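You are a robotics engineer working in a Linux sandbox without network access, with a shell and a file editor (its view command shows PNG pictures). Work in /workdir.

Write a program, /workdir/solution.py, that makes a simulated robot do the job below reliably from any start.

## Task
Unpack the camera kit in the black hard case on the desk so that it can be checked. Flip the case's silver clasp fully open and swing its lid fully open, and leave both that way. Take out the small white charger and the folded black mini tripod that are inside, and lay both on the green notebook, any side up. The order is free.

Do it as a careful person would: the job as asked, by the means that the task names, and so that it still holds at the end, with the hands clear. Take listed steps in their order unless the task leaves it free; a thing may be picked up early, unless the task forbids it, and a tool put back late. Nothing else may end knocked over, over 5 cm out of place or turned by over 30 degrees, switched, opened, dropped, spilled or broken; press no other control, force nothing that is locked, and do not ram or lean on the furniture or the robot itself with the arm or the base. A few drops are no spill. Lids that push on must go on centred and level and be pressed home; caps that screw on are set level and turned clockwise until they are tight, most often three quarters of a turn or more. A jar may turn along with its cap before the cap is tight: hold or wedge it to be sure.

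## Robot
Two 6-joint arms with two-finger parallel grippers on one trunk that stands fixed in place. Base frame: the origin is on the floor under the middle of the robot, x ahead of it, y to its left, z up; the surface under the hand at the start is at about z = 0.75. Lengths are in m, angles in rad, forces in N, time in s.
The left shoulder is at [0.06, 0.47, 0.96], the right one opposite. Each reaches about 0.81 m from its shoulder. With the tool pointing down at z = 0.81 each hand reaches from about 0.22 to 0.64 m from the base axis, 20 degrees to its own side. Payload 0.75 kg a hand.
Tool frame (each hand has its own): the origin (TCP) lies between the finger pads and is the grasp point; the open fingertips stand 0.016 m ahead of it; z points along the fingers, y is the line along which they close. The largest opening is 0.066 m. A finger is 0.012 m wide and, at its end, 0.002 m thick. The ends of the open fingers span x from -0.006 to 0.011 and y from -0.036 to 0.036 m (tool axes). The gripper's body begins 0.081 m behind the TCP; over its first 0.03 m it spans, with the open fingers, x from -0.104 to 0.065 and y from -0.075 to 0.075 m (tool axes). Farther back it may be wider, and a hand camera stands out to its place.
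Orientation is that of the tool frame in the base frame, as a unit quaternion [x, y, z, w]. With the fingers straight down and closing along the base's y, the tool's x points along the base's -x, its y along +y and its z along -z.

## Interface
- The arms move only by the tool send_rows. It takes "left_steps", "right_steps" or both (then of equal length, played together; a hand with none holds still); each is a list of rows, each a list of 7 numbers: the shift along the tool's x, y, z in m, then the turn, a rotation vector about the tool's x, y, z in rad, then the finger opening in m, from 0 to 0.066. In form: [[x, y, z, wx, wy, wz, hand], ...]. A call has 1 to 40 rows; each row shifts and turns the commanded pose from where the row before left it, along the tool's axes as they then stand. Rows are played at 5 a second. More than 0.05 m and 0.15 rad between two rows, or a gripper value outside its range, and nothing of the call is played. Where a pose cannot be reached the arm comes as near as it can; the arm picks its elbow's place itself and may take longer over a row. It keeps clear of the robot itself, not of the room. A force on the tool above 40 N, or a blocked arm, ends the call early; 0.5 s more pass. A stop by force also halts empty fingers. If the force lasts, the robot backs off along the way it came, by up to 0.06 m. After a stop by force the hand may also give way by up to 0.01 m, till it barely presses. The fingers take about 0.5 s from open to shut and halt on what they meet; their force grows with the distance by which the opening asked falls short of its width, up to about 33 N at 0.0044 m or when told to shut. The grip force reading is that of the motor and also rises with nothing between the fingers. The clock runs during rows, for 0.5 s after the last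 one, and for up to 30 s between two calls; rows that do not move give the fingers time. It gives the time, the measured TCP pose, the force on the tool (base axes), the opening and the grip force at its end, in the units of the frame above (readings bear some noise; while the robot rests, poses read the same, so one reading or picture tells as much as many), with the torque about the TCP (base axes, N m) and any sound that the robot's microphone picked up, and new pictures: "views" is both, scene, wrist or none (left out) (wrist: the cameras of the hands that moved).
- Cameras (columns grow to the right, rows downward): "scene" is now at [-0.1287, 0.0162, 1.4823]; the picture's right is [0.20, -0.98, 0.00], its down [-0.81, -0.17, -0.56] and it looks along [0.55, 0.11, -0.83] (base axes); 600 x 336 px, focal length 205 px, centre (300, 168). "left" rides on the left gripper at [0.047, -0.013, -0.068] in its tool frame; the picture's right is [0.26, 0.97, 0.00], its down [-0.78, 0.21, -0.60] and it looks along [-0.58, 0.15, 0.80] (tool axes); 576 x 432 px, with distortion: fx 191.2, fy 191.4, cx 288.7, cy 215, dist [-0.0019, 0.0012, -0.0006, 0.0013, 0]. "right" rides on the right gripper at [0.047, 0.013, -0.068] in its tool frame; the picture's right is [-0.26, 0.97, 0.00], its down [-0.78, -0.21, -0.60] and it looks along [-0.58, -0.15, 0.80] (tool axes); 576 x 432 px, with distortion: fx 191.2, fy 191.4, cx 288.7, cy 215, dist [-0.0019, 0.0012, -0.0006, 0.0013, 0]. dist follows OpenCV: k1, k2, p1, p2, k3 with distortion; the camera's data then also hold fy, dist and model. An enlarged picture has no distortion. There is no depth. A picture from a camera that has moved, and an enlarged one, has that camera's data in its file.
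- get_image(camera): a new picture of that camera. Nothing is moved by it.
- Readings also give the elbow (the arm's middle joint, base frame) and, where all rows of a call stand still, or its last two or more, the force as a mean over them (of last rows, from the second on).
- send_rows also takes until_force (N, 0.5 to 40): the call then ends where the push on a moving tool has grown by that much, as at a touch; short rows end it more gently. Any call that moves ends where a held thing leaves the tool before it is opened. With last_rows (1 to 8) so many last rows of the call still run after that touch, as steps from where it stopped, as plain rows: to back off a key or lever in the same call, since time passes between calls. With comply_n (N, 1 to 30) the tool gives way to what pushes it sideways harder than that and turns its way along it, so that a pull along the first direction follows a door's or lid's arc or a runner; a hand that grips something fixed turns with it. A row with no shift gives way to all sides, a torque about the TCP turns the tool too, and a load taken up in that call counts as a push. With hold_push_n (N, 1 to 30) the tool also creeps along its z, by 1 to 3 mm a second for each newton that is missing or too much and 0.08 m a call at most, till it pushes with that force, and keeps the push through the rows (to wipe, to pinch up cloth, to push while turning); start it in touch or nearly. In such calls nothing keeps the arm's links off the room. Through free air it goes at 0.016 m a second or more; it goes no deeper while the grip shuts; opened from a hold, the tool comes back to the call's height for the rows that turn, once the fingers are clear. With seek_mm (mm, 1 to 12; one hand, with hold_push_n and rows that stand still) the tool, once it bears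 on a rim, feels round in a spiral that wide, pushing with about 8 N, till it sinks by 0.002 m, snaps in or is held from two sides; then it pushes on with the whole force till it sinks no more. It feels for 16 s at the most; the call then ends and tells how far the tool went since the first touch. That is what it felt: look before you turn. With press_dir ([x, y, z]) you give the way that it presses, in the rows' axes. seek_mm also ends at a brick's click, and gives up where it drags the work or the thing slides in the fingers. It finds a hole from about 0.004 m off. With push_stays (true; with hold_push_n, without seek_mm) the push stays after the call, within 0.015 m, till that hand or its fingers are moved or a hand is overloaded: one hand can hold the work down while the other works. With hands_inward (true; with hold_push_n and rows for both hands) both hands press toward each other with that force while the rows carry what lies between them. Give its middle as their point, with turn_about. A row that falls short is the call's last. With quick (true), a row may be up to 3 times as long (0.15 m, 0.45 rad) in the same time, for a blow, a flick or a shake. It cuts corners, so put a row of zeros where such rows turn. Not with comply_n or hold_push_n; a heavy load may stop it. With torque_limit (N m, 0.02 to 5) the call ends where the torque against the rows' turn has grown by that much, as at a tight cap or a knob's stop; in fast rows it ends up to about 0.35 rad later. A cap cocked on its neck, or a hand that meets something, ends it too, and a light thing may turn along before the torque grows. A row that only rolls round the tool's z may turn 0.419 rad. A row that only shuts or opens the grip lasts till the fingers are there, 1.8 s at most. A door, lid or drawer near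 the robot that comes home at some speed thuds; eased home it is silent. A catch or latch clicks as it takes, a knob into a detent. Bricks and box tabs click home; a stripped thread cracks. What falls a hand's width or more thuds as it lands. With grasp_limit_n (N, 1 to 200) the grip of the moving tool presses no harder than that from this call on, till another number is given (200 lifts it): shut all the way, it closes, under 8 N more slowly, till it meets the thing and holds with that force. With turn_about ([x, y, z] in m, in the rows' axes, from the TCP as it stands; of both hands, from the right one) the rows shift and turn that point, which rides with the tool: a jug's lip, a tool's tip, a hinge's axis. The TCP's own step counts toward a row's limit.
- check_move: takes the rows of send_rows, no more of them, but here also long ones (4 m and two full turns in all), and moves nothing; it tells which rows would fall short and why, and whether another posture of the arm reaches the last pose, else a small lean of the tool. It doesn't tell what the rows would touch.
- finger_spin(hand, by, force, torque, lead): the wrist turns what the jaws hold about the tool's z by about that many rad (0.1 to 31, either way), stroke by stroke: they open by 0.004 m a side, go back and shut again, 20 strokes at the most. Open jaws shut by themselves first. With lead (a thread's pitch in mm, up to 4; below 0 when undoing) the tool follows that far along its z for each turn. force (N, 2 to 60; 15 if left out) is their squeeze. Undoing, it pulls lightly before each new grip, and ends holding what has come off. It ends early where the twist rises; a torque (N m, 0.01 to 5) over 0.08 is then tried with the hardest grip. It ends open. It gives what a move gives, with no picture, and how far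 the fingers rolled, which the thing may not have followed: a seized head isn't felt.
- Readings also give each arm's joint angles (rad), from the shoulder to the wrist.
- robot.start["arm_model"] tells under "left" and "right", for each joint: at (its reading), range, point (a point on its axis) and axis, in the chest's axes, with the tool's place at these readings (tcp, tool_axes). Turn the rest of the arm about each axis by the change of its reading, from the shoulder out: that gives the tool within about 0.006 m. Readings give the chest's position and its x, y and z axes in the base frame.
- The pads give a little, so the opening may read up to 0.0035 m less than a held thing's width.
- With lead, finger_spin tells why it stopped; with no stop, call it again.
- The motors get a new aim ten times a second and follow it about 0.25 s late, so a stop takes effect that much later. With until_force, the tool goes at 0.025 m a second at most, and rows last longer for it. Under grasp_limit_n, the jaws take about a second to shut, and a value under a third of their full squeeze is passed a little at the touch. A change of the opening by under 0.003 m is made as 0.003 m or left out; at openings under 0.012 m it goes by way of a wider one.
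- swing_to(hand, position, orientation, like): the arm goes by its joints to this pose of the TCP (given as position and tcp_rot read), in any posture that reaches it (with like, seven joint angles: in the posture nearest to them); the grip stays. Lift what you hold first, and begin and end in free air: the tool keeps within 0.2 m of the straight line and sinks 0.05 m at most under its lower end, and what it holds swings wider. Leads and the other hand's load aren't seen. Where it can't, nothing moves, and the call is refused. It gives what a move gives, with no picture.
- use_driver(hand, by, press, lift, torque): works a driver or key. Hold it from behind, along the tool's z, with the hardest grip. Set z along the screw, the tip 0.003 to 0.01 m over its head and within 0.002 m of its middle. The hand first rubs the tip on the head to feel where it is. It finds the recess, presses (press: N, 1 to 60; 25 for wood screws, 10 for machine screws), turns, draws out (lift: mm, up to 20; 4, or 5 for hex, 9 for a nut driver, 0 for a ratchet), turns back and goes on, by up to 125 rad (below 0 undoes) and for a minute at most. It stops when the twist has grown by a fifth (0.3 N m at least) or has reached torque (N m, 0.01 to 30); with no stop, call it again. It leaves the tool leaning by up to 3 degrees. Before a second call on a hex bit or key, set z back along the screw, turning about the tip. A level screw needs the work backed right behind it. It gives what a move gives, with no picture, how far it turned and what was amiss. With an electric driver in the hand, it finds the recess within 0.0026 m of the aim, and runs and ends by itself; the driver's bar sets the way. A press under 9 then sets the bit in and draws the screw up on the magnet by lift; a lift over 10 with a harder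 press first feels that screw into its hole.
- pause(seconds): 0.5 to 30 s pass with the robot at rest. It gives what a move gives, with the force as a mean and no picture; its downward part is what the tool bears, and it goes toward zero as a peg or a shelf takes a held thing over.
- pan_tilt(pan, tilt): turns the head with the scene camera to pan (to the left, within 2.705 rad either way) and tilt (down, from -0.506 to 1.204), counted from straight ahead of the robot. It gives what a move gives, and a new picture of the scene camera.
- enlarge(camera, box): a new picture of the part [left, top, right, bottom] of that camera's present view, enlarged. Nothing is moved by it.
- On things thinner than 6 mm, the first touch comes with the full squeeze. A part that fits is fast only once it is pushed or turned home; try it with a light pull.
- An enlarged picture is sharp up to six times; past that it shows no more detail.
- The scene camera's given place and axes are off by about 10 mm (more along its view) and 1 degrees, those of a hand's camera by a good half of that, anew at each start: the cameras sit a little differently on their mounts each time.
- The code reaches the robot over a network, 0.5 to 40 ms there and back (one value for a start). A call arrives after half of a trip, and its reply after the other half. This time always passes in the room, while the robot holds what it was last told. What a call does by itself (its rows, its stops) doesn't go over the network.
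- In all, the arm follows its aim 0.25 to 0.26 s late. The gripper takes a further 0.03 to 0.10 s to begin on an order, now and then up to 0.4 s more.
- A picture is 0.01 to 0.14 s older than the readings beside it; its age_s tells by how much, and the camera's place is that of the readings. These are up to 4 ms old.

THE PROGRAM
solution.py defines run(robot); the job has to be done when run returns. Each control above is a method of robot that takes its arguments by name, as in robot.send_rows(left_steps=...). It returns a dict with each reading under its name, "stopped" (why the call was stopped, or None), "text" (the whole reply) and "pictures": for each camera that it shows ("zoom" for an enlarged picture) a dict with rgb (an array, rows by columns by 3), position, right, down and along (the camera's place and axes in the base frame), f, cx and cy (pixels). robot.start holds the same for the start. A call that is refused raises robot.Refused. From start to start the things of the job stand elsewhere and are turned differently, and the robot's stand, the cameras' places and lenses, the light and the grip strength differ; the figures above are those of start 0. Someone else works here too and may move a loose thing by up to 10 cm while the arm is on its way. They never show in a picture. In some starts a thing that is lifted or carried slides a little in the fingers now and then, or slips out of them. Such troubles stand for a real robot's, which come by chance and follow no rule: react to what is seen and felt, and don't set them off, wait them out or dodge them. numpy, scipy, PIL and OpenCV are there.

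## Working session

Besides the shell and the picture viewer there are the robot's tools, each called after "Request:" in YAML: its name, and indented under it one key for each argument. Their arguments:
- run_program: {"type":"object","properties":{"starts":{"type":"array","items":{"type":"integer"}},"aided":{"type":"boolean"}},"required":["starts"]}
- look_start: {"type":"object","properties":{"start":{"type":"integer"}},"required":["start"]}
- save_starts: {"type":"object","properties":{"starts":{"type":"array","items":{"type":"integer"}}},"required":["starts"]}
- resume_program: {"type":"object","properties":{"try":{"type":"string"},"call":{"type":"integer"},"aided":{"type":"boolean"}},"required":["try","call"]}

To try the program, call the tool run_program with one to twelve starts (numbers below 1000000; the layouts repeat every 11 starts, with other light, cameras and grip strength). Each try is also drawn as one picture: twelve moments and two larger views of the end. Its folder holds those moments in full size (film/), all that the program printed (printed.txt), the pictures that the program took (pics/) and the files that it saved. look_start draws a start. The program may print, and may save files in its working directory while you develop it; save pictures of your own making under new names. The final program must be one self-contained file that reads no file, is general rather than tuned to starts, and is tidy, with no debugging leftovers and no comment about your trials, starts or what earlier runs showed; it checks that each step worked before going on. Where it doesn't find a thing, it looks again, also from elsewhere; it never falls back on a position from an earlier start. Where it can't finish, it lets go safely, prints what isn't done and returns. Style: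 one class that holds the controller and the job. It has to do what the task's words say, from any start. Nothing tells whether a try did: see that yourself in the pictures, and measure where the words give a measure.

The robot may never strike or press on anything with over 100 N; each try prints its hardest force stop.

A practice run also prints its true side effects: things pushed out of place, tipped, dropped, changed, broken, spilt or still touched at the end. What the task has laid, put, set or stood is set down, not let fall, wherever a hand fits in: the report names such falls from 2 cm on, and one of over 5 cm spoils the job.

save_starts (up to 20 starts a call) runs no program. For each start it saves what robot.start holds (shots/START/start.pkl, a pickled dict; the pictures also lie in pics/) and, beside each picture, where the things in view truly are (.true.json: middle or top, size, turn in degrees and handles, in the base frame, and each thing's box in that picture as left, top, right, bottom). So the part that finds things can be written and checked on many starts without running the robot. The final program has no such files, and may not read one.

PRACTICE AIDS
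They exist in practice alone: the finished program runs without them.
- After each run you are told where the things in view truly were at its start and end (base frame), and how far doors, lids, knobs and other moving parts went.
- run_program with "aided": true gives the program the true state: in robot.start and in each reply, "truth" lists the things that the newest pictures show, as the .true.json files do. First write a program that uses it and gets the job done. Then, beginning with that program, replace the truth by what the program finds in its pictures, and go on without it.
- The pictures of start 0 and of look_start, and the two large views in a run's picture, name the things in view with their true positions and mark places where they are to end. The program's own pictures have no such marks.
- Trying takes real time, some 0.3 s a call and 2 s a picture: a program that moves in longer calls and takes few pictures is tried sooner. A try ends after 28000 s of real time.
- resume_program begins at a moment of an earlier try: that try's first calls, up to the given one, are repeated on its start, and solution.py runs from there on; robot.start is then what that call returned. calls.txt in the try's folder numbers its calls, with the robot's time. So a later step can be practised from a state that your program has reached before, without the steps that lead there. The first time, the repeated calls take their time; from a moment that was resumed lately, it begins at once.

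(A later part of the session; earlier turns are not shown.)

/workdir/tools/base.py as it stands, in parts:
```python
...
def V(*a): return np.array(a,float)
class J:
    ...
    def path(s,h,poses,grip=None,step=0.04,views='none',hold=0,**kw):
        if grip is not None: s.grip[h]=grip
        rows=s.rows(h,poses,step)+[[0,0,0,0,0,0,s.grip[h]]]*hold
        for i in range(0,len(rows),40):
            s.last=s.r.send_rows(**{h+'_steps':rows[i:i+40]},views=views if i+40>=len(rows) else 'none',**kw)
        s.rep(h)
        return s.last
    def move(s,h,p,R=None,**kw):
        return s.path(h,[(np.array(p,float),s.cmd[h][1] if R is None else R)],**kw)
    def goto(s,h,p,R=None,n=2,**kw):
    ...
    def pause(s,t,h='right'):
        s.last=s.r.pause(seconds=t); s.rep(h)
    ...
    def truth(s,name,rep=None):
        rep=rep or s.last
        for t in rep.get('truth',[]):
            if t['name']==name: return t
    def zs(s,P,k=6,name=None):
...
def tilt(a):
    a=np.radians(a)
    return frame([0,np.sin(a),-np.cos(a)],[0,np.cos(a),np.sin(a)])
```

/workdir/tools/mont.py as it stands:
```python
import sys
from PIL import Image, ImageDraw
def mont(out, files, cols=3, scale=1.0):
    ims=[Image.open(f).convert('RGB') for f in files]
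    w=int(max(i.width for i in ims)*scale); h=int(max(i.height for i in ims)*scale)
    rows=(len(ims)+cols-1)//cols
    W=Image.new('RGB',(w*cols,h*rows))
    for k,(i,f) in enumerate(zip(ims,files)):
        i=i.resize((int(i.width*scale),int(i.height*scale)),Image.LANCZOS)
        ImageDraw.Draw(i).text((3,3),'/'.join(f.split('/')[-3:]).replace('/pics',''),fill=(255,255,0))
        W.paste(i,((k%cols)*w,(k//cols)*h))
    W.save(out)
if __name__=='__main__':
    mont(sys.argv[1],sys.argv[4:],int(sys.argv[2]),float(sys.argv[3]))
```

Request:
resume_program:
  try: "005_start0"
  call: 65
  aided: true

```text
start 0: the program ran to its end; ended at 53 s after 12 calls; force stops 0; side effects: none; picture: runs/006_start0/film.png
truly, at the start (base frame, m): hard case clasp middle [0.36, -0.003, 0.826], turned to 0.0 degrees (shut 0.0, open 100.0); hard case lid middle [0.36, 0.099, 0.849], turned to -0.0 degrees (shut 0.0, open 115.0); notebook middle [0.327, -0.307, 0.756], turned -88.0 degrees; hard case middle [0.36, 0.096, 0.789], turned 0.0 degrees
truly, at the end (base frame, m): hard case clasp middle [0.36, 0.003, 0.808], turned to 97.9 degrees (shut 0.0, open 100.0); hard case lid middle [0.362, 0.114, 0.849], turned to -0.0 degrees (shut 0.0, open 115.0); notebook middle [0.327, -0.307, 0.756], turned -88.0 degrees; hard case middle [0.362, 0.111, 0.789], turned -1.0 degrees; right drawstring middle [0.604, 0.05, 0.757]; left drawstring middle [0.6, 0.125, 0.757]; right drawstring knot middle [0.625, -0.069, 0.755], turned -82.0 degrees; left drawstring knot middle [0.637, 0.234, 0.754], turned 11.0 degrees; pencil drawer middle [0.412, 0.315, 0.644], slid to 0.0 (shut 0.0, open 0.312); drawstring bag middle [0.727, 0.109, 0.757]
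truly, parts that move: hard case clasp turns from 0 (shut) to 100 (open) degrees: 0 at the start, 0 to 100 on the way, 97.9 at the end; hard case lid turns from 0 (shut) to 115 (open) degrees: -0 at the start, -0 to 24.5 on the way, -0 at the end; pencil drawer slides from 0 (shut) to 312 (open) mm: 0 at the start, 0 to 0 on the way, 0 at the end; front tripod leg turns from 0 (shut) to 55 (open) degrees: -0 at the start, -0 to -0 on the way, -0 at the end; rear tripod leg turns from 0 (shut) to 55 (open) degrees: -0 at the start, -0 to -0 on the way, -0 at the end; lower tripod leg turns from 0 (shut) to 55 (open) degrees: -0 at the start, -0 to -0 on the way, -0 at the end
right cmd [0.37   0.0078 0.8867] err [ -2.3   0.  -16.7] rot [-1.5  1.1  0.1] None F [7.5, 9.6, -9.4] op 0.0 24.5 t 47.7 []
   truth [('hard case clasp', 97.8, [0.359, 0.002, 0.808]), ('hard case lid', 10.5, [0.361, 0.119, 0.866]), ('plug charger', None, [0.336, 0.116, 0.766]), ('folded mini tripod', None, [0.394, 0.06, 0.766]), ('hard case', None, [0.361, 0.111, 0.789]), ('front tripod leg', -0.0, [0.386, 0.117, 0.774]), ('rear tripod leg', -0.0, [0.399, 0.117, 0.769]), ('lower tripod leg', -0.0, [0.388, 0.117, 0.76])]
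right cmd [0.37   0.0109 0.9019] err [ -1.3  -0.3 -15.8] rot [-1.4  1.2 -0.2] None F [11.5, 12.9, -8.1] op 0.0 24.0 t 48.6 []
   truth [('hard case clasp', 97.8, [0.36, 0.003, 0.808]), ('hard case lid', 15.2, [0.362, 0.122, 0.873]), ('plug charger', None, [0.336, 0.116, 0.766]), ('folded mini tripod', None, [0.394, 0.06, 0.766]), ('hard case', None, [0.362, 0.111, 0.789]), ('front tripod leg', -0.0, [0.386, 0.118, 0.774]), ('rear tripod leg', -0.0, [0.399, 0.117, 0.769]), ('lower tripod leg', -0.0, [0.388, 0.117, 0.76])]
right cmd [0.37   0.0214 0.9309] err [ -0.4  -0.9 -15. ] rot [-1.5  1.3 -0. ] None F [3.5, 2.9, -5.8] op 0.0 24.2 t 50.1 []
   truth [('hard case clasp', 97.8, [0.36, 0.003, 0.808]), ('hard case lid', 24.5, [0.362, 0.131, 0.887]), ('plug charger', None, [0.337, 0.116, 0.766]), ('folded mini tripod', None, [0.395, 0.06, 0.766]), ('hard case', None, [0.362, 0.111, 0.789]), ('front tripod leg', -0.0, [0.386, 0.118, 0.774]), ('rear tripod leg', -0.0, [0.399, 0.117, 0.769]), ('lower tripod leg', -0.0, [0.389, 0.118, 0.76])]
right cmd [0.37   0.0477 0.9702] err [ 1.6 -2.2 -4. ] rot [-0.9  0.4 -0.4] None F [-6.2, -6.4, 1.4] op 0.0 23.9 t 51.7 []
   truth [('hard case clasp', 97.9, [0.36, 0.003, 0.808]), ('hard case lid', 0.6, [0.362, 0.114, 0.85]), ('plug charger', None, [0.337, 0.116, 0.766]), ('folded mini tripod', None, [0.395, 0.06, 0.766]), ('hard case', None, [0.362, 0.111, 0.789])]
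right cmd [0.37   0.0177 0.9402] err [-0.3  3.2  8.4] rot [ 0.2 -0.6  0.1] None F [2.0, 2.7, 5.4] op 0.0 23.6 t 53.2 []
   truth [('hard case clasp', 97.9, [0.36, 0.003, 0.808]), ('hard case lid', -0.0, [0.362, 0.114, 0.849]), ('hard case', None, [0.362, 0.111, 0.789])]
```

```bash
cd /workdir; tail -3 runs/006_start0/calls.txt; cat tools/base.py > solution.py; cat >> solution.py <<'E'
def run(robot):
    j=J(robot)
    j.last=robot.get_image(camera='scene')
    robot.start['pictures']['scene']=j.last['pictures']['scene']
    H=np.array(j.truth('hard case lid')['pivot'])+V(0.007,0,0)
    print(H)
    j.last=robot.pause(seconds=0.5)
    j.cmd['right']=(V(0.37,0.0177,0.9402),tilt(85))
    j.grip['right']=0.06
    def at(y,z,t):
        R=tilt(t)
        return H+V(0,y,z)-0.016*R[:,2]+0.03*R[:,1],R
    j.goto('right',*at(-0.24,0.02,65),n=0)
    j.goto('right',*at(-0.215,-0.004,65),views='wrist')
    j.zs(H+V(0,-0.2,0.0),6)
    j.goto('right',*at(-0.192,-0.004,65),views='wrist',n=1)
    j.zs(H+V(0,-0.2,0.0),6)
    for y,z,t in [(-0.192,0.035,65),(-0.18,0.035,65),(-0.165,0.035,68),(-0.155,0.06,80),(-0.13,0.10,90),(-0.10,0.13,90),(-0.07,0.145,90),(-0.04,0.15,90),(-0.02,0.15,90),(0,0.15,90)]:
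        j.move('right',*at(y,z,t),step=0.01,views='wrist')
        j.zs(H+V(0,-0.08,0.05),3.5)
    j.move('right',j.cmd['right'][0]+V(0,-0.2,0.05),step=0.03,views='wrist')
    r=j.zs(H+V(0,-0.08,0.0),6)
    print(r['truth'])
E
```

```text
75 51.7 s enlarge
76 53.2 s send_rows
77 53.2 s enlarge
```

Request:
resume_program:
  try: "006_start0"
  call: 76
  aided: true

```text
start 0: the program ran to its end; ended at 76 s after 33 calls; force stops 0; side effects: hard case was pushed out of place; picture: runs/007_start0/film.png
truly, at the start (base frame, m): hard case clasp middle [0.36, -0.003, 0.826], turned to 0.0 degrees (shut 0.0, open 100.0); hard case lid middle [0.36, 0.099, 0.849], turned to -0.0 degrees (shut 0.0, open 115.0); notebook middle [0.327, -0.307, 0.756], turned -88.0 degrees; hard case middle [0.36, 0.096, 0.789], turned 0.0 degrees
truly, at the end (base frame, m): hard case clasp middle [0.368, 0.12, 0.808], turned to 98.0 degrees (shut 0.0, open 100.0); hard case lid middle [0.364, 0.232, 0.849], turned to -0.0 degrees (shut 0.0, open 115.0); notebook middle [0.327, -0.307, 0.756], turned -88.0 degrees; hard case middle [0.364, 0.229, 0.789], turned 2.0 degrees; right drawstring middle [0.604, 0.05, 0.757]; left drawstring middle [0.6, 0.125, 0.757]
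truly, parts that move: hard case clasp turns from 0 (shut) to 100 (open) degrees: 0 at the start, 0 to 98 on the way, 98 at the end; hard case lid turns from 0 (shut) to 115 (open) degrees: -0 at the start, -0 to 52.3 on the way, -0 at the end; front tripod leg turns from 0 (shut) to 55 (open) degrees: -0 at the start, -0 to -0 on the way, -0 at the end; lower tripod leg turns from 0 (shut) to 55 (open) degrees: -0 at the start, -0 to -0 on the way, -0 at the end; pencil drawer slides from 0 (shut) to 312 (open) mm: 0 at the start, 0 to 0 on the way, 0 at the end; rear tripod leg turns from 0 (shut) to 55 (open) degrees: -0 at the start, -0 to -0 on the way, -0 at the end
 tripod leg', -0.0, [0.402, 0.191, 0.769]), ('lower tripod leg', -0.0, [0.391, 0.191, 0.76])]
right cmd [0.37  0.175 1.009] err [ 2.9 -3.8  6.7] rot [ 0.3 -0.1 -0.4] None F [-10.9, -18.5, 3.6] op 0.0603 0.0 t 73.0 []
   truth [('hard case clasp', 98.0, [0.367, 0.095, 0.808]), ('hard case lid', 52.3, [0.364, 0.26, 0.918]), ('plug charger', None, [0.339, 0.208, 0.766]), ('folded mini tripod', None, [0.4, 0.153, 0.766]), ('hard case', None, [0.365, 0.204, 0.789]), ('front tripod leg', -0.0, [0.389, 0.21, 0.774]), ('rear tripod leg', -0.0, [0.402, 0.21, 0.769]), ('lower tripod leg', -0.0, [0.392, 0.21, 0.76])]
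right cmd [0.37  0.195 1.009] err [ 3.1 -3.2  6.5] rot [ 0.4 -0.2 -0.3] None F [-11.2, -21.1, 3.1] op 0.0603 0.0 t 74.3 []
   truth [('hard case clasp', 98.0, [0.368, 0.116, 0.808]), ('hard case lid', 52.3, [0.363, 0.28, 0.918]), ('plug charger', None, [0.339, 0.228, 0.766]), ('folded mini tripod', None, [0.4, 0.174, 0.766]), ('hard case', None, [0.365, 0.224, 0.789]), ('front tripod leg', -0.0, [0.389, 0.231, 0.774]), ('rear tripod leg', -0.0, [0.402, 0.231, 0.769]), ('lower tripod leg', -0.0, [0.392, 0.231, 0.76])]
right cmd [ 0.37  -0.005  1.059] err [  3.1   2.5 -11.9] rot [-0.6  1.1 -0.4] None F [10.9, 11.6, -3.7] op 0.0603 0.1 t 76.3 ['heard: thud']
   truth [('hard case clasp', 98.0, [0.368, 0.12, 0.808]), ('hard case lid', -0.0, [0.364, 0.232, 0.849]), ('hard case', None, [0.364, 0.229, 0.789])]
[{'name': 'hard case clasp', 'centre': [0.368, 0.12, 0.808], 'handles': [[0.368, 0.108, 0.801]], 'moves': 'turns', 'axis': [1.0, 0.03, 0.0], 'pivot': [0.368, 0.133, 0.813], 'now': 98.0, 'shut_open': [0.0, 100.0]}, {'name': 'hard case lid', 'centre': [0.364, 0.232, 0.849], 'handles': [[0.368, 0.133, 0.834]], 'moves': 'turns', 'axis': [-1.0, -0.03, 0.0], 'pivot': [0.361, 0.329, 0.829], 'now': -0.0, 'shut_open': [0.0, 115.0]}, {'name': 'notebook', 'centre': [0.327, -0.307, 0.756], 'size': [0.155, 0.21, 0.013], 'yaw': -88.0, 'tilt': 0, 'foot_top_z': [0.75, 0.763]}, {'name': 'hard case', 'centre': [0.364, 0.229, 0.789], 'size': [0.115, 0.198, 0.079], 'yaw': 2.0, 'tilt': 0, 'foot_top_z': [0.75, 0.829]}, {'name': 'right drawstring', 'centre': [0.604, 0.05, 0.757], 'corners': [[0.625, -0.059, 0.755], [0.597, 0.21, 0.761], [0.585, 0.21, 0.759], [0.596, -0.046, 0.759]], 'top_z': 0.77}, {'name': 'left drawstring', 'centre': [0.6, 0.125, 0.757], 'corners': [[0.635, -0.038, 0.766], [0.627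, 0.234, 0.754], [0.56, 0.222, 0.755], [0.627, -0.036, 0.761]], 'top_z': 0.771}]
```

```bash
cd /workdir; cat runs/007_start0/printed.txt | sed "s/('plug charger', None, [^)]*), //; s/('folded mini tripod', None, [^)]*), //" | cut -c1-170; P=runs/007_start0/pics; python3 tools/mont.py viz/m.png 4 0.8 $(ls $P/*zoom.png | tail -13 | sed -n '1p;2p;3p;5p;6p;7p;8p;10p') $(ls $P/*right.png | tail -13 | sed -n '1p;2p;3p;5p;6p;7p;8p;10p');  tail -34 runs/007_start0/calls.txt | tr '\n' ';'
```

```text
[0.37  0.211 0.829]
right cmd [ 0.37   -0.0308  0.883 ] err [ -1.3   2.1 -11.2] rot [-0.2  1.   0.4] None F [10.6, 9.2, -9.6] op 0.0603 0.1 t 55.8 []
right cmd [ 0.37   -0.0058  0.859 ] err [-0.9  0.2  3.8] rot [0.7 0.1 0.1] None F [-8.1, -9.7, 6.2] op 0.0603 0.1 t 56.9 []
right cmd [ 0.3709 -0.006   0.8551] err [-1.3  0.5  3.5] rot [ 0.4 -0.1  0.1] None F [-7.8, -7.6, 6.0] op 0.0603 0.1 t 58.0 []
right cmd [ 0.3709 -0.006   0.8551] err [-1.2  0.6  3.5] rot [ 0.4 -0.1  0.1] None F [-7.0, -7.1, 5.2] op 0.0603 0.0 t 58.7 []
   truth [('hard case clasp', 97.9, [0.36, 0.003, 0.808]), ('hard case lid', -0.0, [0.362, 0.114, 0.849]), ('hard case', None, [0.362, 0.111, 0.789])]
right cmd [0.37   0.0172 0.859 ] err [0.9 0.5 4.9] rot [ 0.6 -0.1  0.1] None F [-8.1, -10.2, 4.6] op 0.0603 0.2 t 59.8 []
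right cmd [0.3691 0.0167 0.854 ] err [1.8 0.8 5.6] rot [ 0.6 -0.3 -0. ] None F [-1.5, -3.4, 4.3] op 0.0603 0.2 t 60.9 []
right cmd [0.3691 0.0167 0.854 ] err [1.7 0.8 5.5] rot [ 0.6 -0.3 -0. ] None F [-1.5, -1.8, 3.8] op 0.0603 0.1 t 61.6 []
   truth [('hard case clasp', 97.9, [0.36, 0.003, 0.808]), ('hard case lid', -0.0, [0.362, 0.114, 0.849]), ('hard case', None, [0.362, 0.111, 0.789])]
right cmd [0.37   0.0172 0.898 ] err [ -1.8  -2.  -17.8] rot [-1.   1.5  0.2] None F [4.2, 3.6, -9.6] op 0.0607 0.2 t 63.2 []
   truth [('hard case clasp', 97.9, [0.36, 0.003, 0.808]), ('hard case lid', 4.0, [0.362, 0.116, 0.855]), ('hard case', None, [0.362, 0.111, 0.789])]
right cmd [0.37   0.0292 0.898 ] err [-0.4 -3.2 -8. ] rot [-0.4  0.8  0.1] None F [-4.9, -7.5, -2.4] op 0.0607 0.6 t 64.1 []
   truth [('hard case clasp', 97.9, [0.361, 0.008, 0.808]), ('hard case lid', 7.4, [0.362, 0.123, 0.861]), ('hard case', None, [0.362, 0.116, 0.789])]
right cmd [0.37   0.0424 0.8978] err [ 2.2 -3.2  2. ] rot [-0.4  0.  -0.4] None F [-8.4, -11.5, 5.5] op 0.0607 1.1 t 65.0 []
   truth [('hard case clasp', 97.9, [0.364, 0.022, 0.808]), ('hard case lid', 10.1, [0.364, 0.138, 0.865]), ('hard case', None, [0.364, 0.13, 0.789])]
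right cmd [0.37   0.0455 0.9213] err [1.3 0.6 6.3] rot [ 0.  -0.6  0.1] None F [2.4, 2.3, 4.8] op 0.0607 0.5 t 66.2 []
   truth [('hard case clasp', 97.9, [0.363, 0.028, 0.808]), ('hard case lid', 18.6, [0.364, 0.151, 0.879]), ('hard case', None, [0.364, 0.137, 0.789]), ('front tripod leg
right cmd [0.37  0.065 0.959] err [ 1.6 -3.3  2.7] rot [-0.3  0.1 -0.6] None F [-8.2, -11.0, 4.4] op 0.0607 0.6 t 67.7 []
   truth [('hard case clasp', 97.9, [0.363, 0.033, 0.808]), ('hard case lid', 30.6, [0.364, 0.168, 0.895]), ('hard case', None, [0.364, 0.142, 0.789]), ('front tripod leg
right cmd [0.37  0.095 0.989] err [ 1.5 -3.9  3. ] rot [ 0.3  0.1 -0.4] None F [-9.9, -13.4, 3.2] op 0.0603 0.1 t 69.2 []
   truth [('hard case clasp', 98.0, [0.364, 0.041, 0.808]), ('hard case lid', 41.8, [0.364, 0.19, 0.908]), ('hard case', None, [0.364, 0.149, 0.789]), ('front tripod leg'
right cmd [0.37  0.125 1.004] err [ 3.1 -3.7  6.1] rot [ 0.3 -0.2 -0.5] None F [-9.0, -16.0, 2.5] op 0.0603 0.1 t 70.5 []
   truth [('hard case clasp', 98.0, [0.365, 0.052, 0.808]), ('hard case lid', 49.6, [0.364, 0.213, 0.916]), ('hard case', None, [0.364, 0.161, 0.789]), ('front tripod leg
right cmd [0.37  0.155 1.009] err [ 1.2 -3.5  5.9] rot [ 0.3 -0.1 -0.4] None F [-10.3, -18.1, 3.3] op 0.0603 0.0 t 71.9 []
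   truth [('hard case clasp', 98.0, [0.366, 0.077, 0.808]), ('hard case lid', 51.8, [0.364, 0.241, 0.917]), ('hard case', None, [0.365, 0.185, 0.789]), ('front tripod leg
right cmd [0.37  0.175 1.009] err [ 2.9 -3.8  6.7] rot [ 0.3 -0.1 -0.4] None F [-10.9, -18.5, 3.6] op 0.0603 0.0 t 73.0 []
   truth [('hard case clasp', 98.0, [0.367, 0.095, 0.808]), ('hard case lid', 52.3, [0.364, 0.26, 0.918]), ('hard case', None, [0.365, 0.204, 0.789]), ('front tripod leg'
right cmd [0.37  0.195 1.009] err [ 3.1 -3.2  6.5] rot [ 0.4 -0.2 -0.3] None F [-11.2, -21.1, 3.1] op 0.0603 0.0 t 74.3 []
   truth [('hard case clasp', 98.0, [0.368, 0.116, 0.808]), ('hard case lid', 52.3, [0.363, 0.28, 0.918]), ('hard case', None, [0.365, 0.224, 0.789]), ('front tripod leg'
right cmd [ 0.37  -0.005  1.059] err [  3.1   2.5 -11.9] rot [-0.6  1.1 -0.4] None F [10.9, 11.6, -3.7] op 0.0603 0.1 t 76.3 ['heard: thud']
   truth [('hard case clasp', 98.0, [0.368, 0.12, 0.808]), ('hard case lid', -0.0, [0.364, 0.232, 0.849]), ('hard case', None, [0.364, 0.229, 0.789])]
[{'name': 'hard case clasp', 'centre': [0.368, 0.12, 0.808], 'handles': [[0.368, 0.108, 0.801]], 'moves': 'turns', 'axis': [1.0, 0.03, 0.0], 'pivot': [0.368, 0.133, 0.813
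76 53.2 s send_rows;77 53.2 s get_image;78 54.3 s pause;79 55.8 s send_rows;80 56.9 s send_rows;81 58.0 s send_rows;82 58.7 s send_rows;83 58.7 s enlarge;84 59.8 s send_rows;85 60.9 s send_rows;86 61.6 s send_rows;87 61.6 s enlarge;88 63.2 s send_rows;89 63.2 s enlarge;90 64.1 s send_rows;91 64.1 s enlarge;92 65.0 s send_rows;93 65.0 s enlarge;94 66.2 s send_rows;95 66.2 s enlarge;96 67.7 s send_rows;97 67.7 s enlarge;98 69.2 s send_rows;99 69.2 s enlarge;100 70.5 s send_rows;101 70.6 s enlarge;102 71.9 s send_rows;103 71.9 s enlarge;104 73.0 s send_rows;105 73.0 s enlarge;106 74.3 s send_rows;107 74.4 s enlarge;108 76.3 s send_rows;109 76.3 s enlarge;
```

View /workdir/viz/m.png

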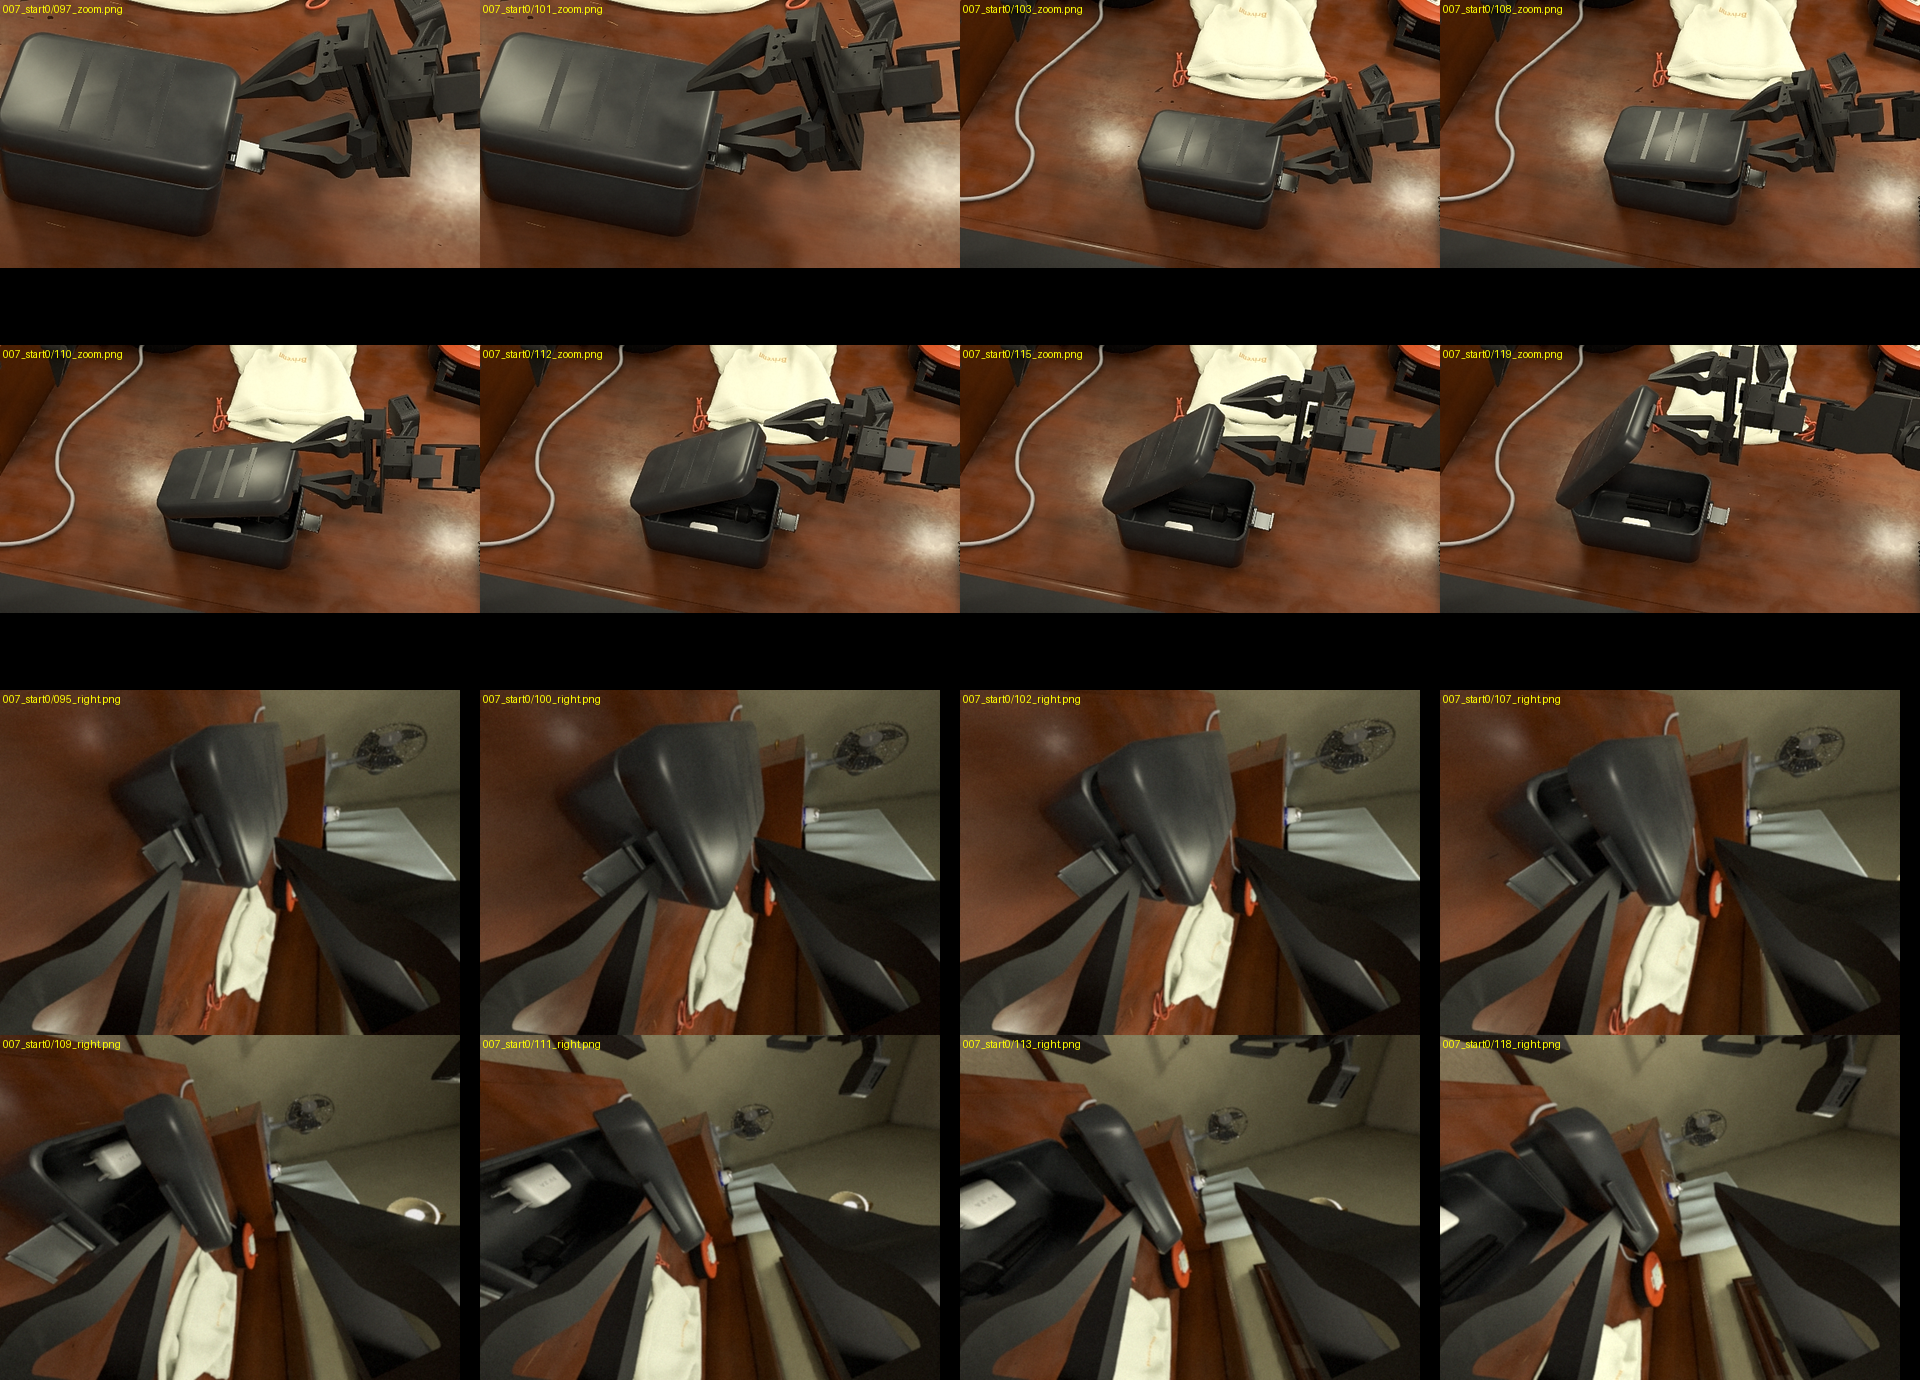

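```bash
cd /workdir; cat > tools/kin.py <<'E'
import numpy as np, pickle
from scipy.spatial.transform import Rotation as Rot
np.set_printoptions(suppress=True, linewidth=200, precision=4)
class Kin:
    def __init__(s,m,chest=(0,0,0.96)):
        s.at=np.array(m['at']); s.pt=np.array(m['point'])+chest; ax=np.array(m['axis'])
        s.ax=ax/np.maximum(np.linalg.norm(ax,axis=1),1e-9)[:,None]
        s.rng=np.array(m['range']); s.tcp=np.array(m['tcp'])+chest
        s.R=Rot.from_matrix(np.array(m['tool_axes']).T).as_matrix()
    def fk(s,q,full=False):
        R=np.eye(3); t=np.zeros(3); P=[];A=[]
        for i in range(7):
            P.append(R@s.pt[i]+t); A.append(R@s.ax[i])
            Ri=Rot.from_rotvec(s.ax[i]*(q[i]-s.at[i])).as_matrix()
            t=t+R@(s.pt[i]-Ri@s.pt[i]); R=R@Ri
        p=R@s.tcp+t; Rt=R@s.R
        if full: return p,Rt,np.array(P),np.array(A)
        return p,Rt
    def jac(s,q):
        p,R,P,A=s.fk(q,True)
        return p,R,np.vstack([np.cross(A,p-P).T,A.T])
    def ik(s,p,R,q):
        q=np.array(q,float)
        for i in range(200):
            pc,Rc,J=s.jac(q)
            e=np.r_[p-pc,Rot.from_matrix(R@Rc.T).as_rotvec()]
            if np.abs(e).max()<1e-6: break
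            W=np.array([1,1,1,.2,.2,.2]); Jw=J*W[:,None]
            dq=Jw.T@np.linalg.solve(Jw@Jw.T+1e-5*np.eye(6),e*W)
            dq*=min(1,0.2/np.abs(dq).max())
            q=np.clip(q+dq,s.rng[:,0],s.rng[:,1])
        return q,np.linalg.norm(e[:3]),np.linalg.norm(e[3:])
def load(start=0):
    d=pickle.load(open(f'/workdir/shots/{start}/start.pkl','rb'))
    return {h:Kin(d['arm_model'][h],np.array(d['chest position'])) for h in('left','right')},d
def frame(z, y):
    z=np.array(z,float); z/=np.linalg.norm(z)
    y=np.array(y,float); y-=z*(y@z); y/=np.linalg.norm(y)
    return np.column_stack([np.cross(y,z),y,z])
E
cat > /tmp/t.py <<'E'
import sys; sys.path.insert(0,'tools')
from kin import *
K,d=load(0)
for run in ('004','005','007'):
  log=pickle.load(open(f'runs/{run}_start0/log.pkl','rb'))
  prev=None
  for h,p,R,r in log:
    if h!='right': continue
    q=np.array(r[h+'_joint angles']); pf,Rf=K[h].fk(q)
    pm=np.array(r[h+'_position']); Rm=Rot.from_quat(r[h+'_tcp_rot']).as_matrix()
    qc,e1,e2=K[h].ik(p,R,q)
    idx=[0,1,3,4,5,6]
    print('fk err',np.round((pf-pm)*1000,1),np.round(np.degrees(Rot.from_matrix(Rf@Rm.T).as_rotvec()),1),'q-qc mrad',np.round((q-qc)[idx]*1000),'moved',None if prev is None else np.round((q-prev)[idx]*1000))
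    prev=q
E
python3 /tmp/t.py
```

```text
fk err [-0.5 -0.2  0. ] [0.  0.  0.1] q-qc mrad [  4. -14.  -0.  -5.   4.   2.] moved None
fk err [-0.3  0.1 -0.5] [ 0.   0.1 -0. ] q-qc mrad [  4. -10.  -8.  -5.   8.   6.] moved [ -3.  14.   2.   9. -12. -11.]
fk err [-0.4  0.2 -0.2] [ 0.  -0.   0.2] q-qc mrad [ 4. -8. -6. -6.  6.  4.] moved [ 0.  0.  8.  1. -6. -5.]
fk err [-0.1  0.4  0. ] [-0.  -0.2  0.1] q-qc mrad [ 4. -8. -6. -6.  5.  4.] moved [ 0.  0.  0.  0. -1.  0.]
fk err [ 0.7 -0.5 -0.1] [-0.   0.1 -0. ] q-qc mrad [-3. -0.  9.  5. -3. -3.] moved [-4.  0. -1.  0. 12. 11.]
fk err [0.5 0.1 0.3] [ 0.  -0.1  0. ] q-qc mrad [ -6. -13.  -4.   2.   5.  -2.] moved [  14.   94.   10.   51. -114.  -65.]
fk err [ 0.2 -0.1 -0.6] [-0.  -0.   0.1] q-qc mrad [ -5. -10.  -6.   1.   5.  -1.] moved [  7.  11.  12.  10. -21.  -9.]
fk err [-0.2 -0.3 -0.9] [-0.  0. -0.] q-qc mrad [-3. -8. -3.  1.  6.  2.] moved [ 0.  0.  6.  2.  0. -1.]
fk err [-0.1 -0.3 -0.6] [-0.  0. -0.] q-qc mrad [-3. -8. -3.  1.  6.  2.] moved [0. 0. 0. 0. 0. 0.]
fk err [ 0.2  0.  -0.1] [ 0.1 -0.  -0.1] q-qc mrad [ -3. -13.  -4.   1.   5.   3.] moved [  0.   3.   3.   7. -12.  -9.]
fk err [ 0.1 -0.4 -1.1] [-0.   0.1 -0. ] q-qc mrad [-3. -9. -6. -0.  7.  2.] moved [  0.  13.   2.   7.  -9. -11.]
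fk err [ 0.4 -0.5 -0.3] [-0. -0. -0.] q-qc mrad [ -3. -11.  -7.  -1.   6.   4.] moved [  0.   7.   3.   7. -12.  -8.]
fk err [ 0.5 -0.4  0.1] [ 0.1  0.1 -0.1] q-qc mrad [ -3. -17.  -8.   1.   6.   6.] moved [  0.   3.   2.  11. -10.  -9.]
fk err [ 0.2 -0.8 -1.2] [-0.1  0.1  0. ] q-qc mrad [ -3. -24.  -7.   3.   7.   5.] moved [  0.   2.   4.  10.  -9. -12.]
fk err [ 0.4 -0.9 -0.8] [-0.1  0.1  0. ] q-qc mrad [  0. -23. -18.   7.   7.   6.] moved [ -2.  -2.   7.  17. -10. -18.]
fk err [-0.3  0.1 -0.3] [-0.   0.1  0. ] q-qc mrad [  3. -28. -18.  10.   5.   7.] moved [ -3.  -7.  17.  16. -11. -19.]
fk err [0.5 0.2 0.3] [-0.  -0.  -0.1] q-qc mrad [ -0. -12.  -8.   1.   6.   2.] moved [ -9.  14.  26.   4.  -9. -26.]
fk err [-0.5 -0.5 -0.8] [-0.1  0.1 -0.1] q-qc mrad [ 3. -7. -8.  1.  8.  4.] moved [ -3.   2.  16.  14.  -7. -19.]
fk err [-0.1 -0.4 -0.5] [-0.1  0.   0. ] q-qc mrad [-0. 27.  8.  5. -2. -5.] moved None
fk err [ 0.2  0.1 -0. ] [ 0.  0. -0.] q-qc mrad [ -2. -13.  10.   5.  -4.  -3.] moved [ 23.   5. -59. -18.   0.  42.]
fk err [ 0.5 -0.   0.1] [-0.  -0.1 -0.1] q-qc mrad [ -2. -12.   8.   1.   3.   1.] moved [ 1. 11. -4.  0.  0.  0.]
fk err [ 0.4 -0.1  0.4] [-0.  -0.1 -0.1] q-qc mrad [ -2. -14.  11.   3.  -1.  -1.] moved [ 0.  0. -3.  0.  0.  0.]
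fk err [ 0.2 -0.5 -0.8] [-0.1  0.  -0.1] q-qc mrad [ -2. -12.  11.   3.  -1.  -1.] moved [0. 2. 0. 0. 0. 0.]
fk err [ 0.1 -0.5 -0.6] [-0.   0.1 -0.1] q-qc mrad [ -2. -10.   3.   1.   4.   2.] moved [  0.  20.   0.  14. -19. -18.]
fk err [ 0.2 -0.3 -0.7] [ 0.   0.2 -0.2] q-qc mrad [ -2. -12.  -2.   4.   4.  -0.] moved [  0.  18.   3.  20. -23. -24.]
fk err [ 0.5 -0.2 -0.3] [ 0.   0.1 -0.1] q-qc mrad [ -2. -11.  -1.   5.   2.  -3.] moved [  0.  21.   7.  19. -24. -26.]
fk err [ 0.3 -0.4 -0.3] [0. 0. 0.] q-qc mrad [ -2. -11.  -3.   3.   4.  -3.] moved [  0.  21.   2.  17. -19. -23.]
fk err [-0.2 -0.4 -0.7] [-0.   0.2 -0.1] q-qc mrad [ -2. -22.  -3.   9.   7.  -3.] moved [  0.  10.   4.  25. -18. -24.]
fk err [ 0.4 -0.3 -0.2] [-0.1 -0.1  0. ] q-qc mrad [ -2.  22.   4.   8.  -6. -11.] moved [ -33. -132.   59.  -74.  107.   63.]
fk err [ 0.  -0.5 -0.7] [-0.1 -0.  -0. ] q-qc mrad [  5. -12.  -3.   2.  -5.   1.] moved [ -129.    14.   290.  1161.    15. -1193.]
fk err [-0.1 -0.2 -0.4] [-0.  0.  0.] q-qc mrad [ -2. -10.   8.  -1.   4.   2.] moved [ 40. 117. -67.  80. -14. -62.]
fk err [ 0.3 -0.5 -0.6] [ 0.  -0.   0.1] q-qc mrad [ -3. -11.   7.  -2.   3.   1.] moved [ 0. 12. -8.  5.  0. -9.]
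fk err [ 0.2 -0.6 -0.7] [ 0.  -0.   0.1] q-qc mrad [ -3. -11.   7.  -2.   3.   1.] moved [0. 0. 0. 0. 0. 0.]
fk err [-0.2 -0.1 -0.7] [ 0.  0. -0.] q-qc mrad [-3. -8.  7.  3.  3. -2.] moved [ 32.  17. -53.  -8. -28.  47.]
fk err [-0.5 -0.3 -0.3] [-0.   0.1 -0. ] q-qc mrad [-5. -9.  7. -3.  4.  2.] moved [ 1.  9. -3.  5.  0. -7.]
fk err [-0.   0.1  0.3] [ 0.1 -0.  -0. ] q-qc mrad [-5. -9.  5. -3.  4.  2.] moved [ 0.  0. -2.  0.  0.  0.]
fk err [-0.   0.1 -0.1] [-0.  0. -0.] q-qc mrad [-4. 12.  6.  2.  4. -3.] moved [  4.   0.  -2. -21.  -7.  33.]
fk err [-0.1  0.  -0.3] [ 0. -0. -0.] q-qc mrad [-5. 32.  3. -2.  4.  1.] moved [  3.  -2.  -8. -33.  -7.  44.]
fk err [-0.4  0.2 -0.4] [ 0.  -0.1  0.1] q-qc mrad [-2. 31.  6.  1.  2. -3.] moved [  6. -21.  -2. -26.  -8.  36.]
fk err [ 0.1 -0.3 -0.1] [0.  0.1 0. ] q-qc mrad [-4. 30.  8. -0.  3. -1.] moved [  1. -21.  -5. -32.  -4.  44.]
fk err [0.3 0.4 0.6] [ 0.1 -0.1 -0.1] q-qc mrad [-4. 30.  5. -2.  3.  1.] moved [  4. -19. -11. -33.  -5.  45.]
fk err [ 0.4 -0.2  0.1] [ 0.  0. -0.] q-qc mrad [  1.  32. -12.   6.  11.  -5.] moved None
fk err [-0.   0.  -0.1] [-0.1 -0.   0.1] q-qc mrad [-0. -6.  4.  4.  8. -0.] moved [ 44.  56. -60.  58. -28. -33.]
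fk err [-0.1 -0.1 -0. ] [0. 0. 0.] q-qc mrad [ 1. -7.  5.  5.  5. -2.] moved [  0.  10.  -2.   7.   0. -12.]
fk err [-0.1 -0.1 -0.8] [-0.   0.1  0. ] q-qc mrad [ 1. -5.  4.  5.  5. -2.] moved [ 0.  2. -1.  0.  0.  0.]
fk err [-0.3 -0.2 -0.5] [0. 0. 0.] q-qc mrad [-2. -5. -1.  2.  9.  0.] moved [ 37.  24. -75. -13. -35.  58.]
fk err [ 0.  -0.2 -0.3] [-0.   0.1  0.1] q-qc mrad [-3. -6. -4. -2.  5.  4.] moved [  0.   9.   0.  11.   0. -16.]
fk err [ 0.1 -0.2 -0.2] [-0.   0.1  0.1] q-qc mrad [-3. -6. -4. -2.  5.  4.] moved [0. 0. 0. 0. 0. 0.]
fk err [-0.   0.  -0.1] [-0. -0.  0.] q-qc mrad [-2. 33.  1.  3.  9. -3.] moved [   0.  -59.    0. -110.  -19.  146.]
fk err [ 0.1 -0.4 -0.7] [-0.   0.2 -0. ] q-qc mrad [-7. 12.  8.  2. 10. -3.] moved [ 15.   0. -34.  -9. -16.  27.]
fk err [ 0.4 -0.5 -0.6] [-0.   0.  -0.1] q-qc mrad [ -7. -10.   7. -11.  -6.  12.] moved [ 14.  15. -31.  72.   5. -49.]
fk err [ 0.4 -0.1 -0.3] [-0.1 -0.  -0.1] q-qc mrad [ -1. -11.  -7. -14.  -9.  11.] moved [  -8.   21.   17.  244.  171. -213.]
fk err [ 0.2 -0.2 -0.4] [-0.   0.1 -0.1] q-qc mrad [ -5. -15.  14.   1.  -9.   3.] moved [ 22.  18. -38. 152. 100. -61.]
fk err [ 0.7 -0.6 -0.8] [-0.1 -0.1 -0. ] q-qc mrad [ -7. -11.  16.   7.   5.  -8.] moved [  40.    1. -120.  -28.  -84.   92.]
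fk err [ 0.  -0.1 -1.2] [ 0.   0.1 -0. ] q-qc mrad [ -7. -13.  10.   6.   1.  -3.] moved [  39.   39. -143.  -37.  -84.   89.]
fk err [0.1 0.  0.5] [0.1 0.  0. ] q-qc mrad [ -4. -17.  15.   9.   1.  -6.] moved [  38.   66. -149.  -38.  -69.   77.]
fk err [0.2 0.1 0.5] [ 0.1 -0.1  0. ] q-qc mrad [ -7. -16.  11.   3.   1.  -3.] moved [  19.   61. -120.  -42.  -44.   63.]
fk err [ 0.2 -0.1  0.8] [ 0.  -0.1 -0.1] q-qc mrad [ -6. -15.   9.   5.   1.  -5.] moved [  21.   70. -135.  -54.  -46.   78.]
fk err [ 0.2  0.3 -0.2] [-0. -0.  0.] q-qc mrad [ 2. 27. -5. 10. -5. -4.] moved [-267. -522.  824.   21.  336. -195.]
```

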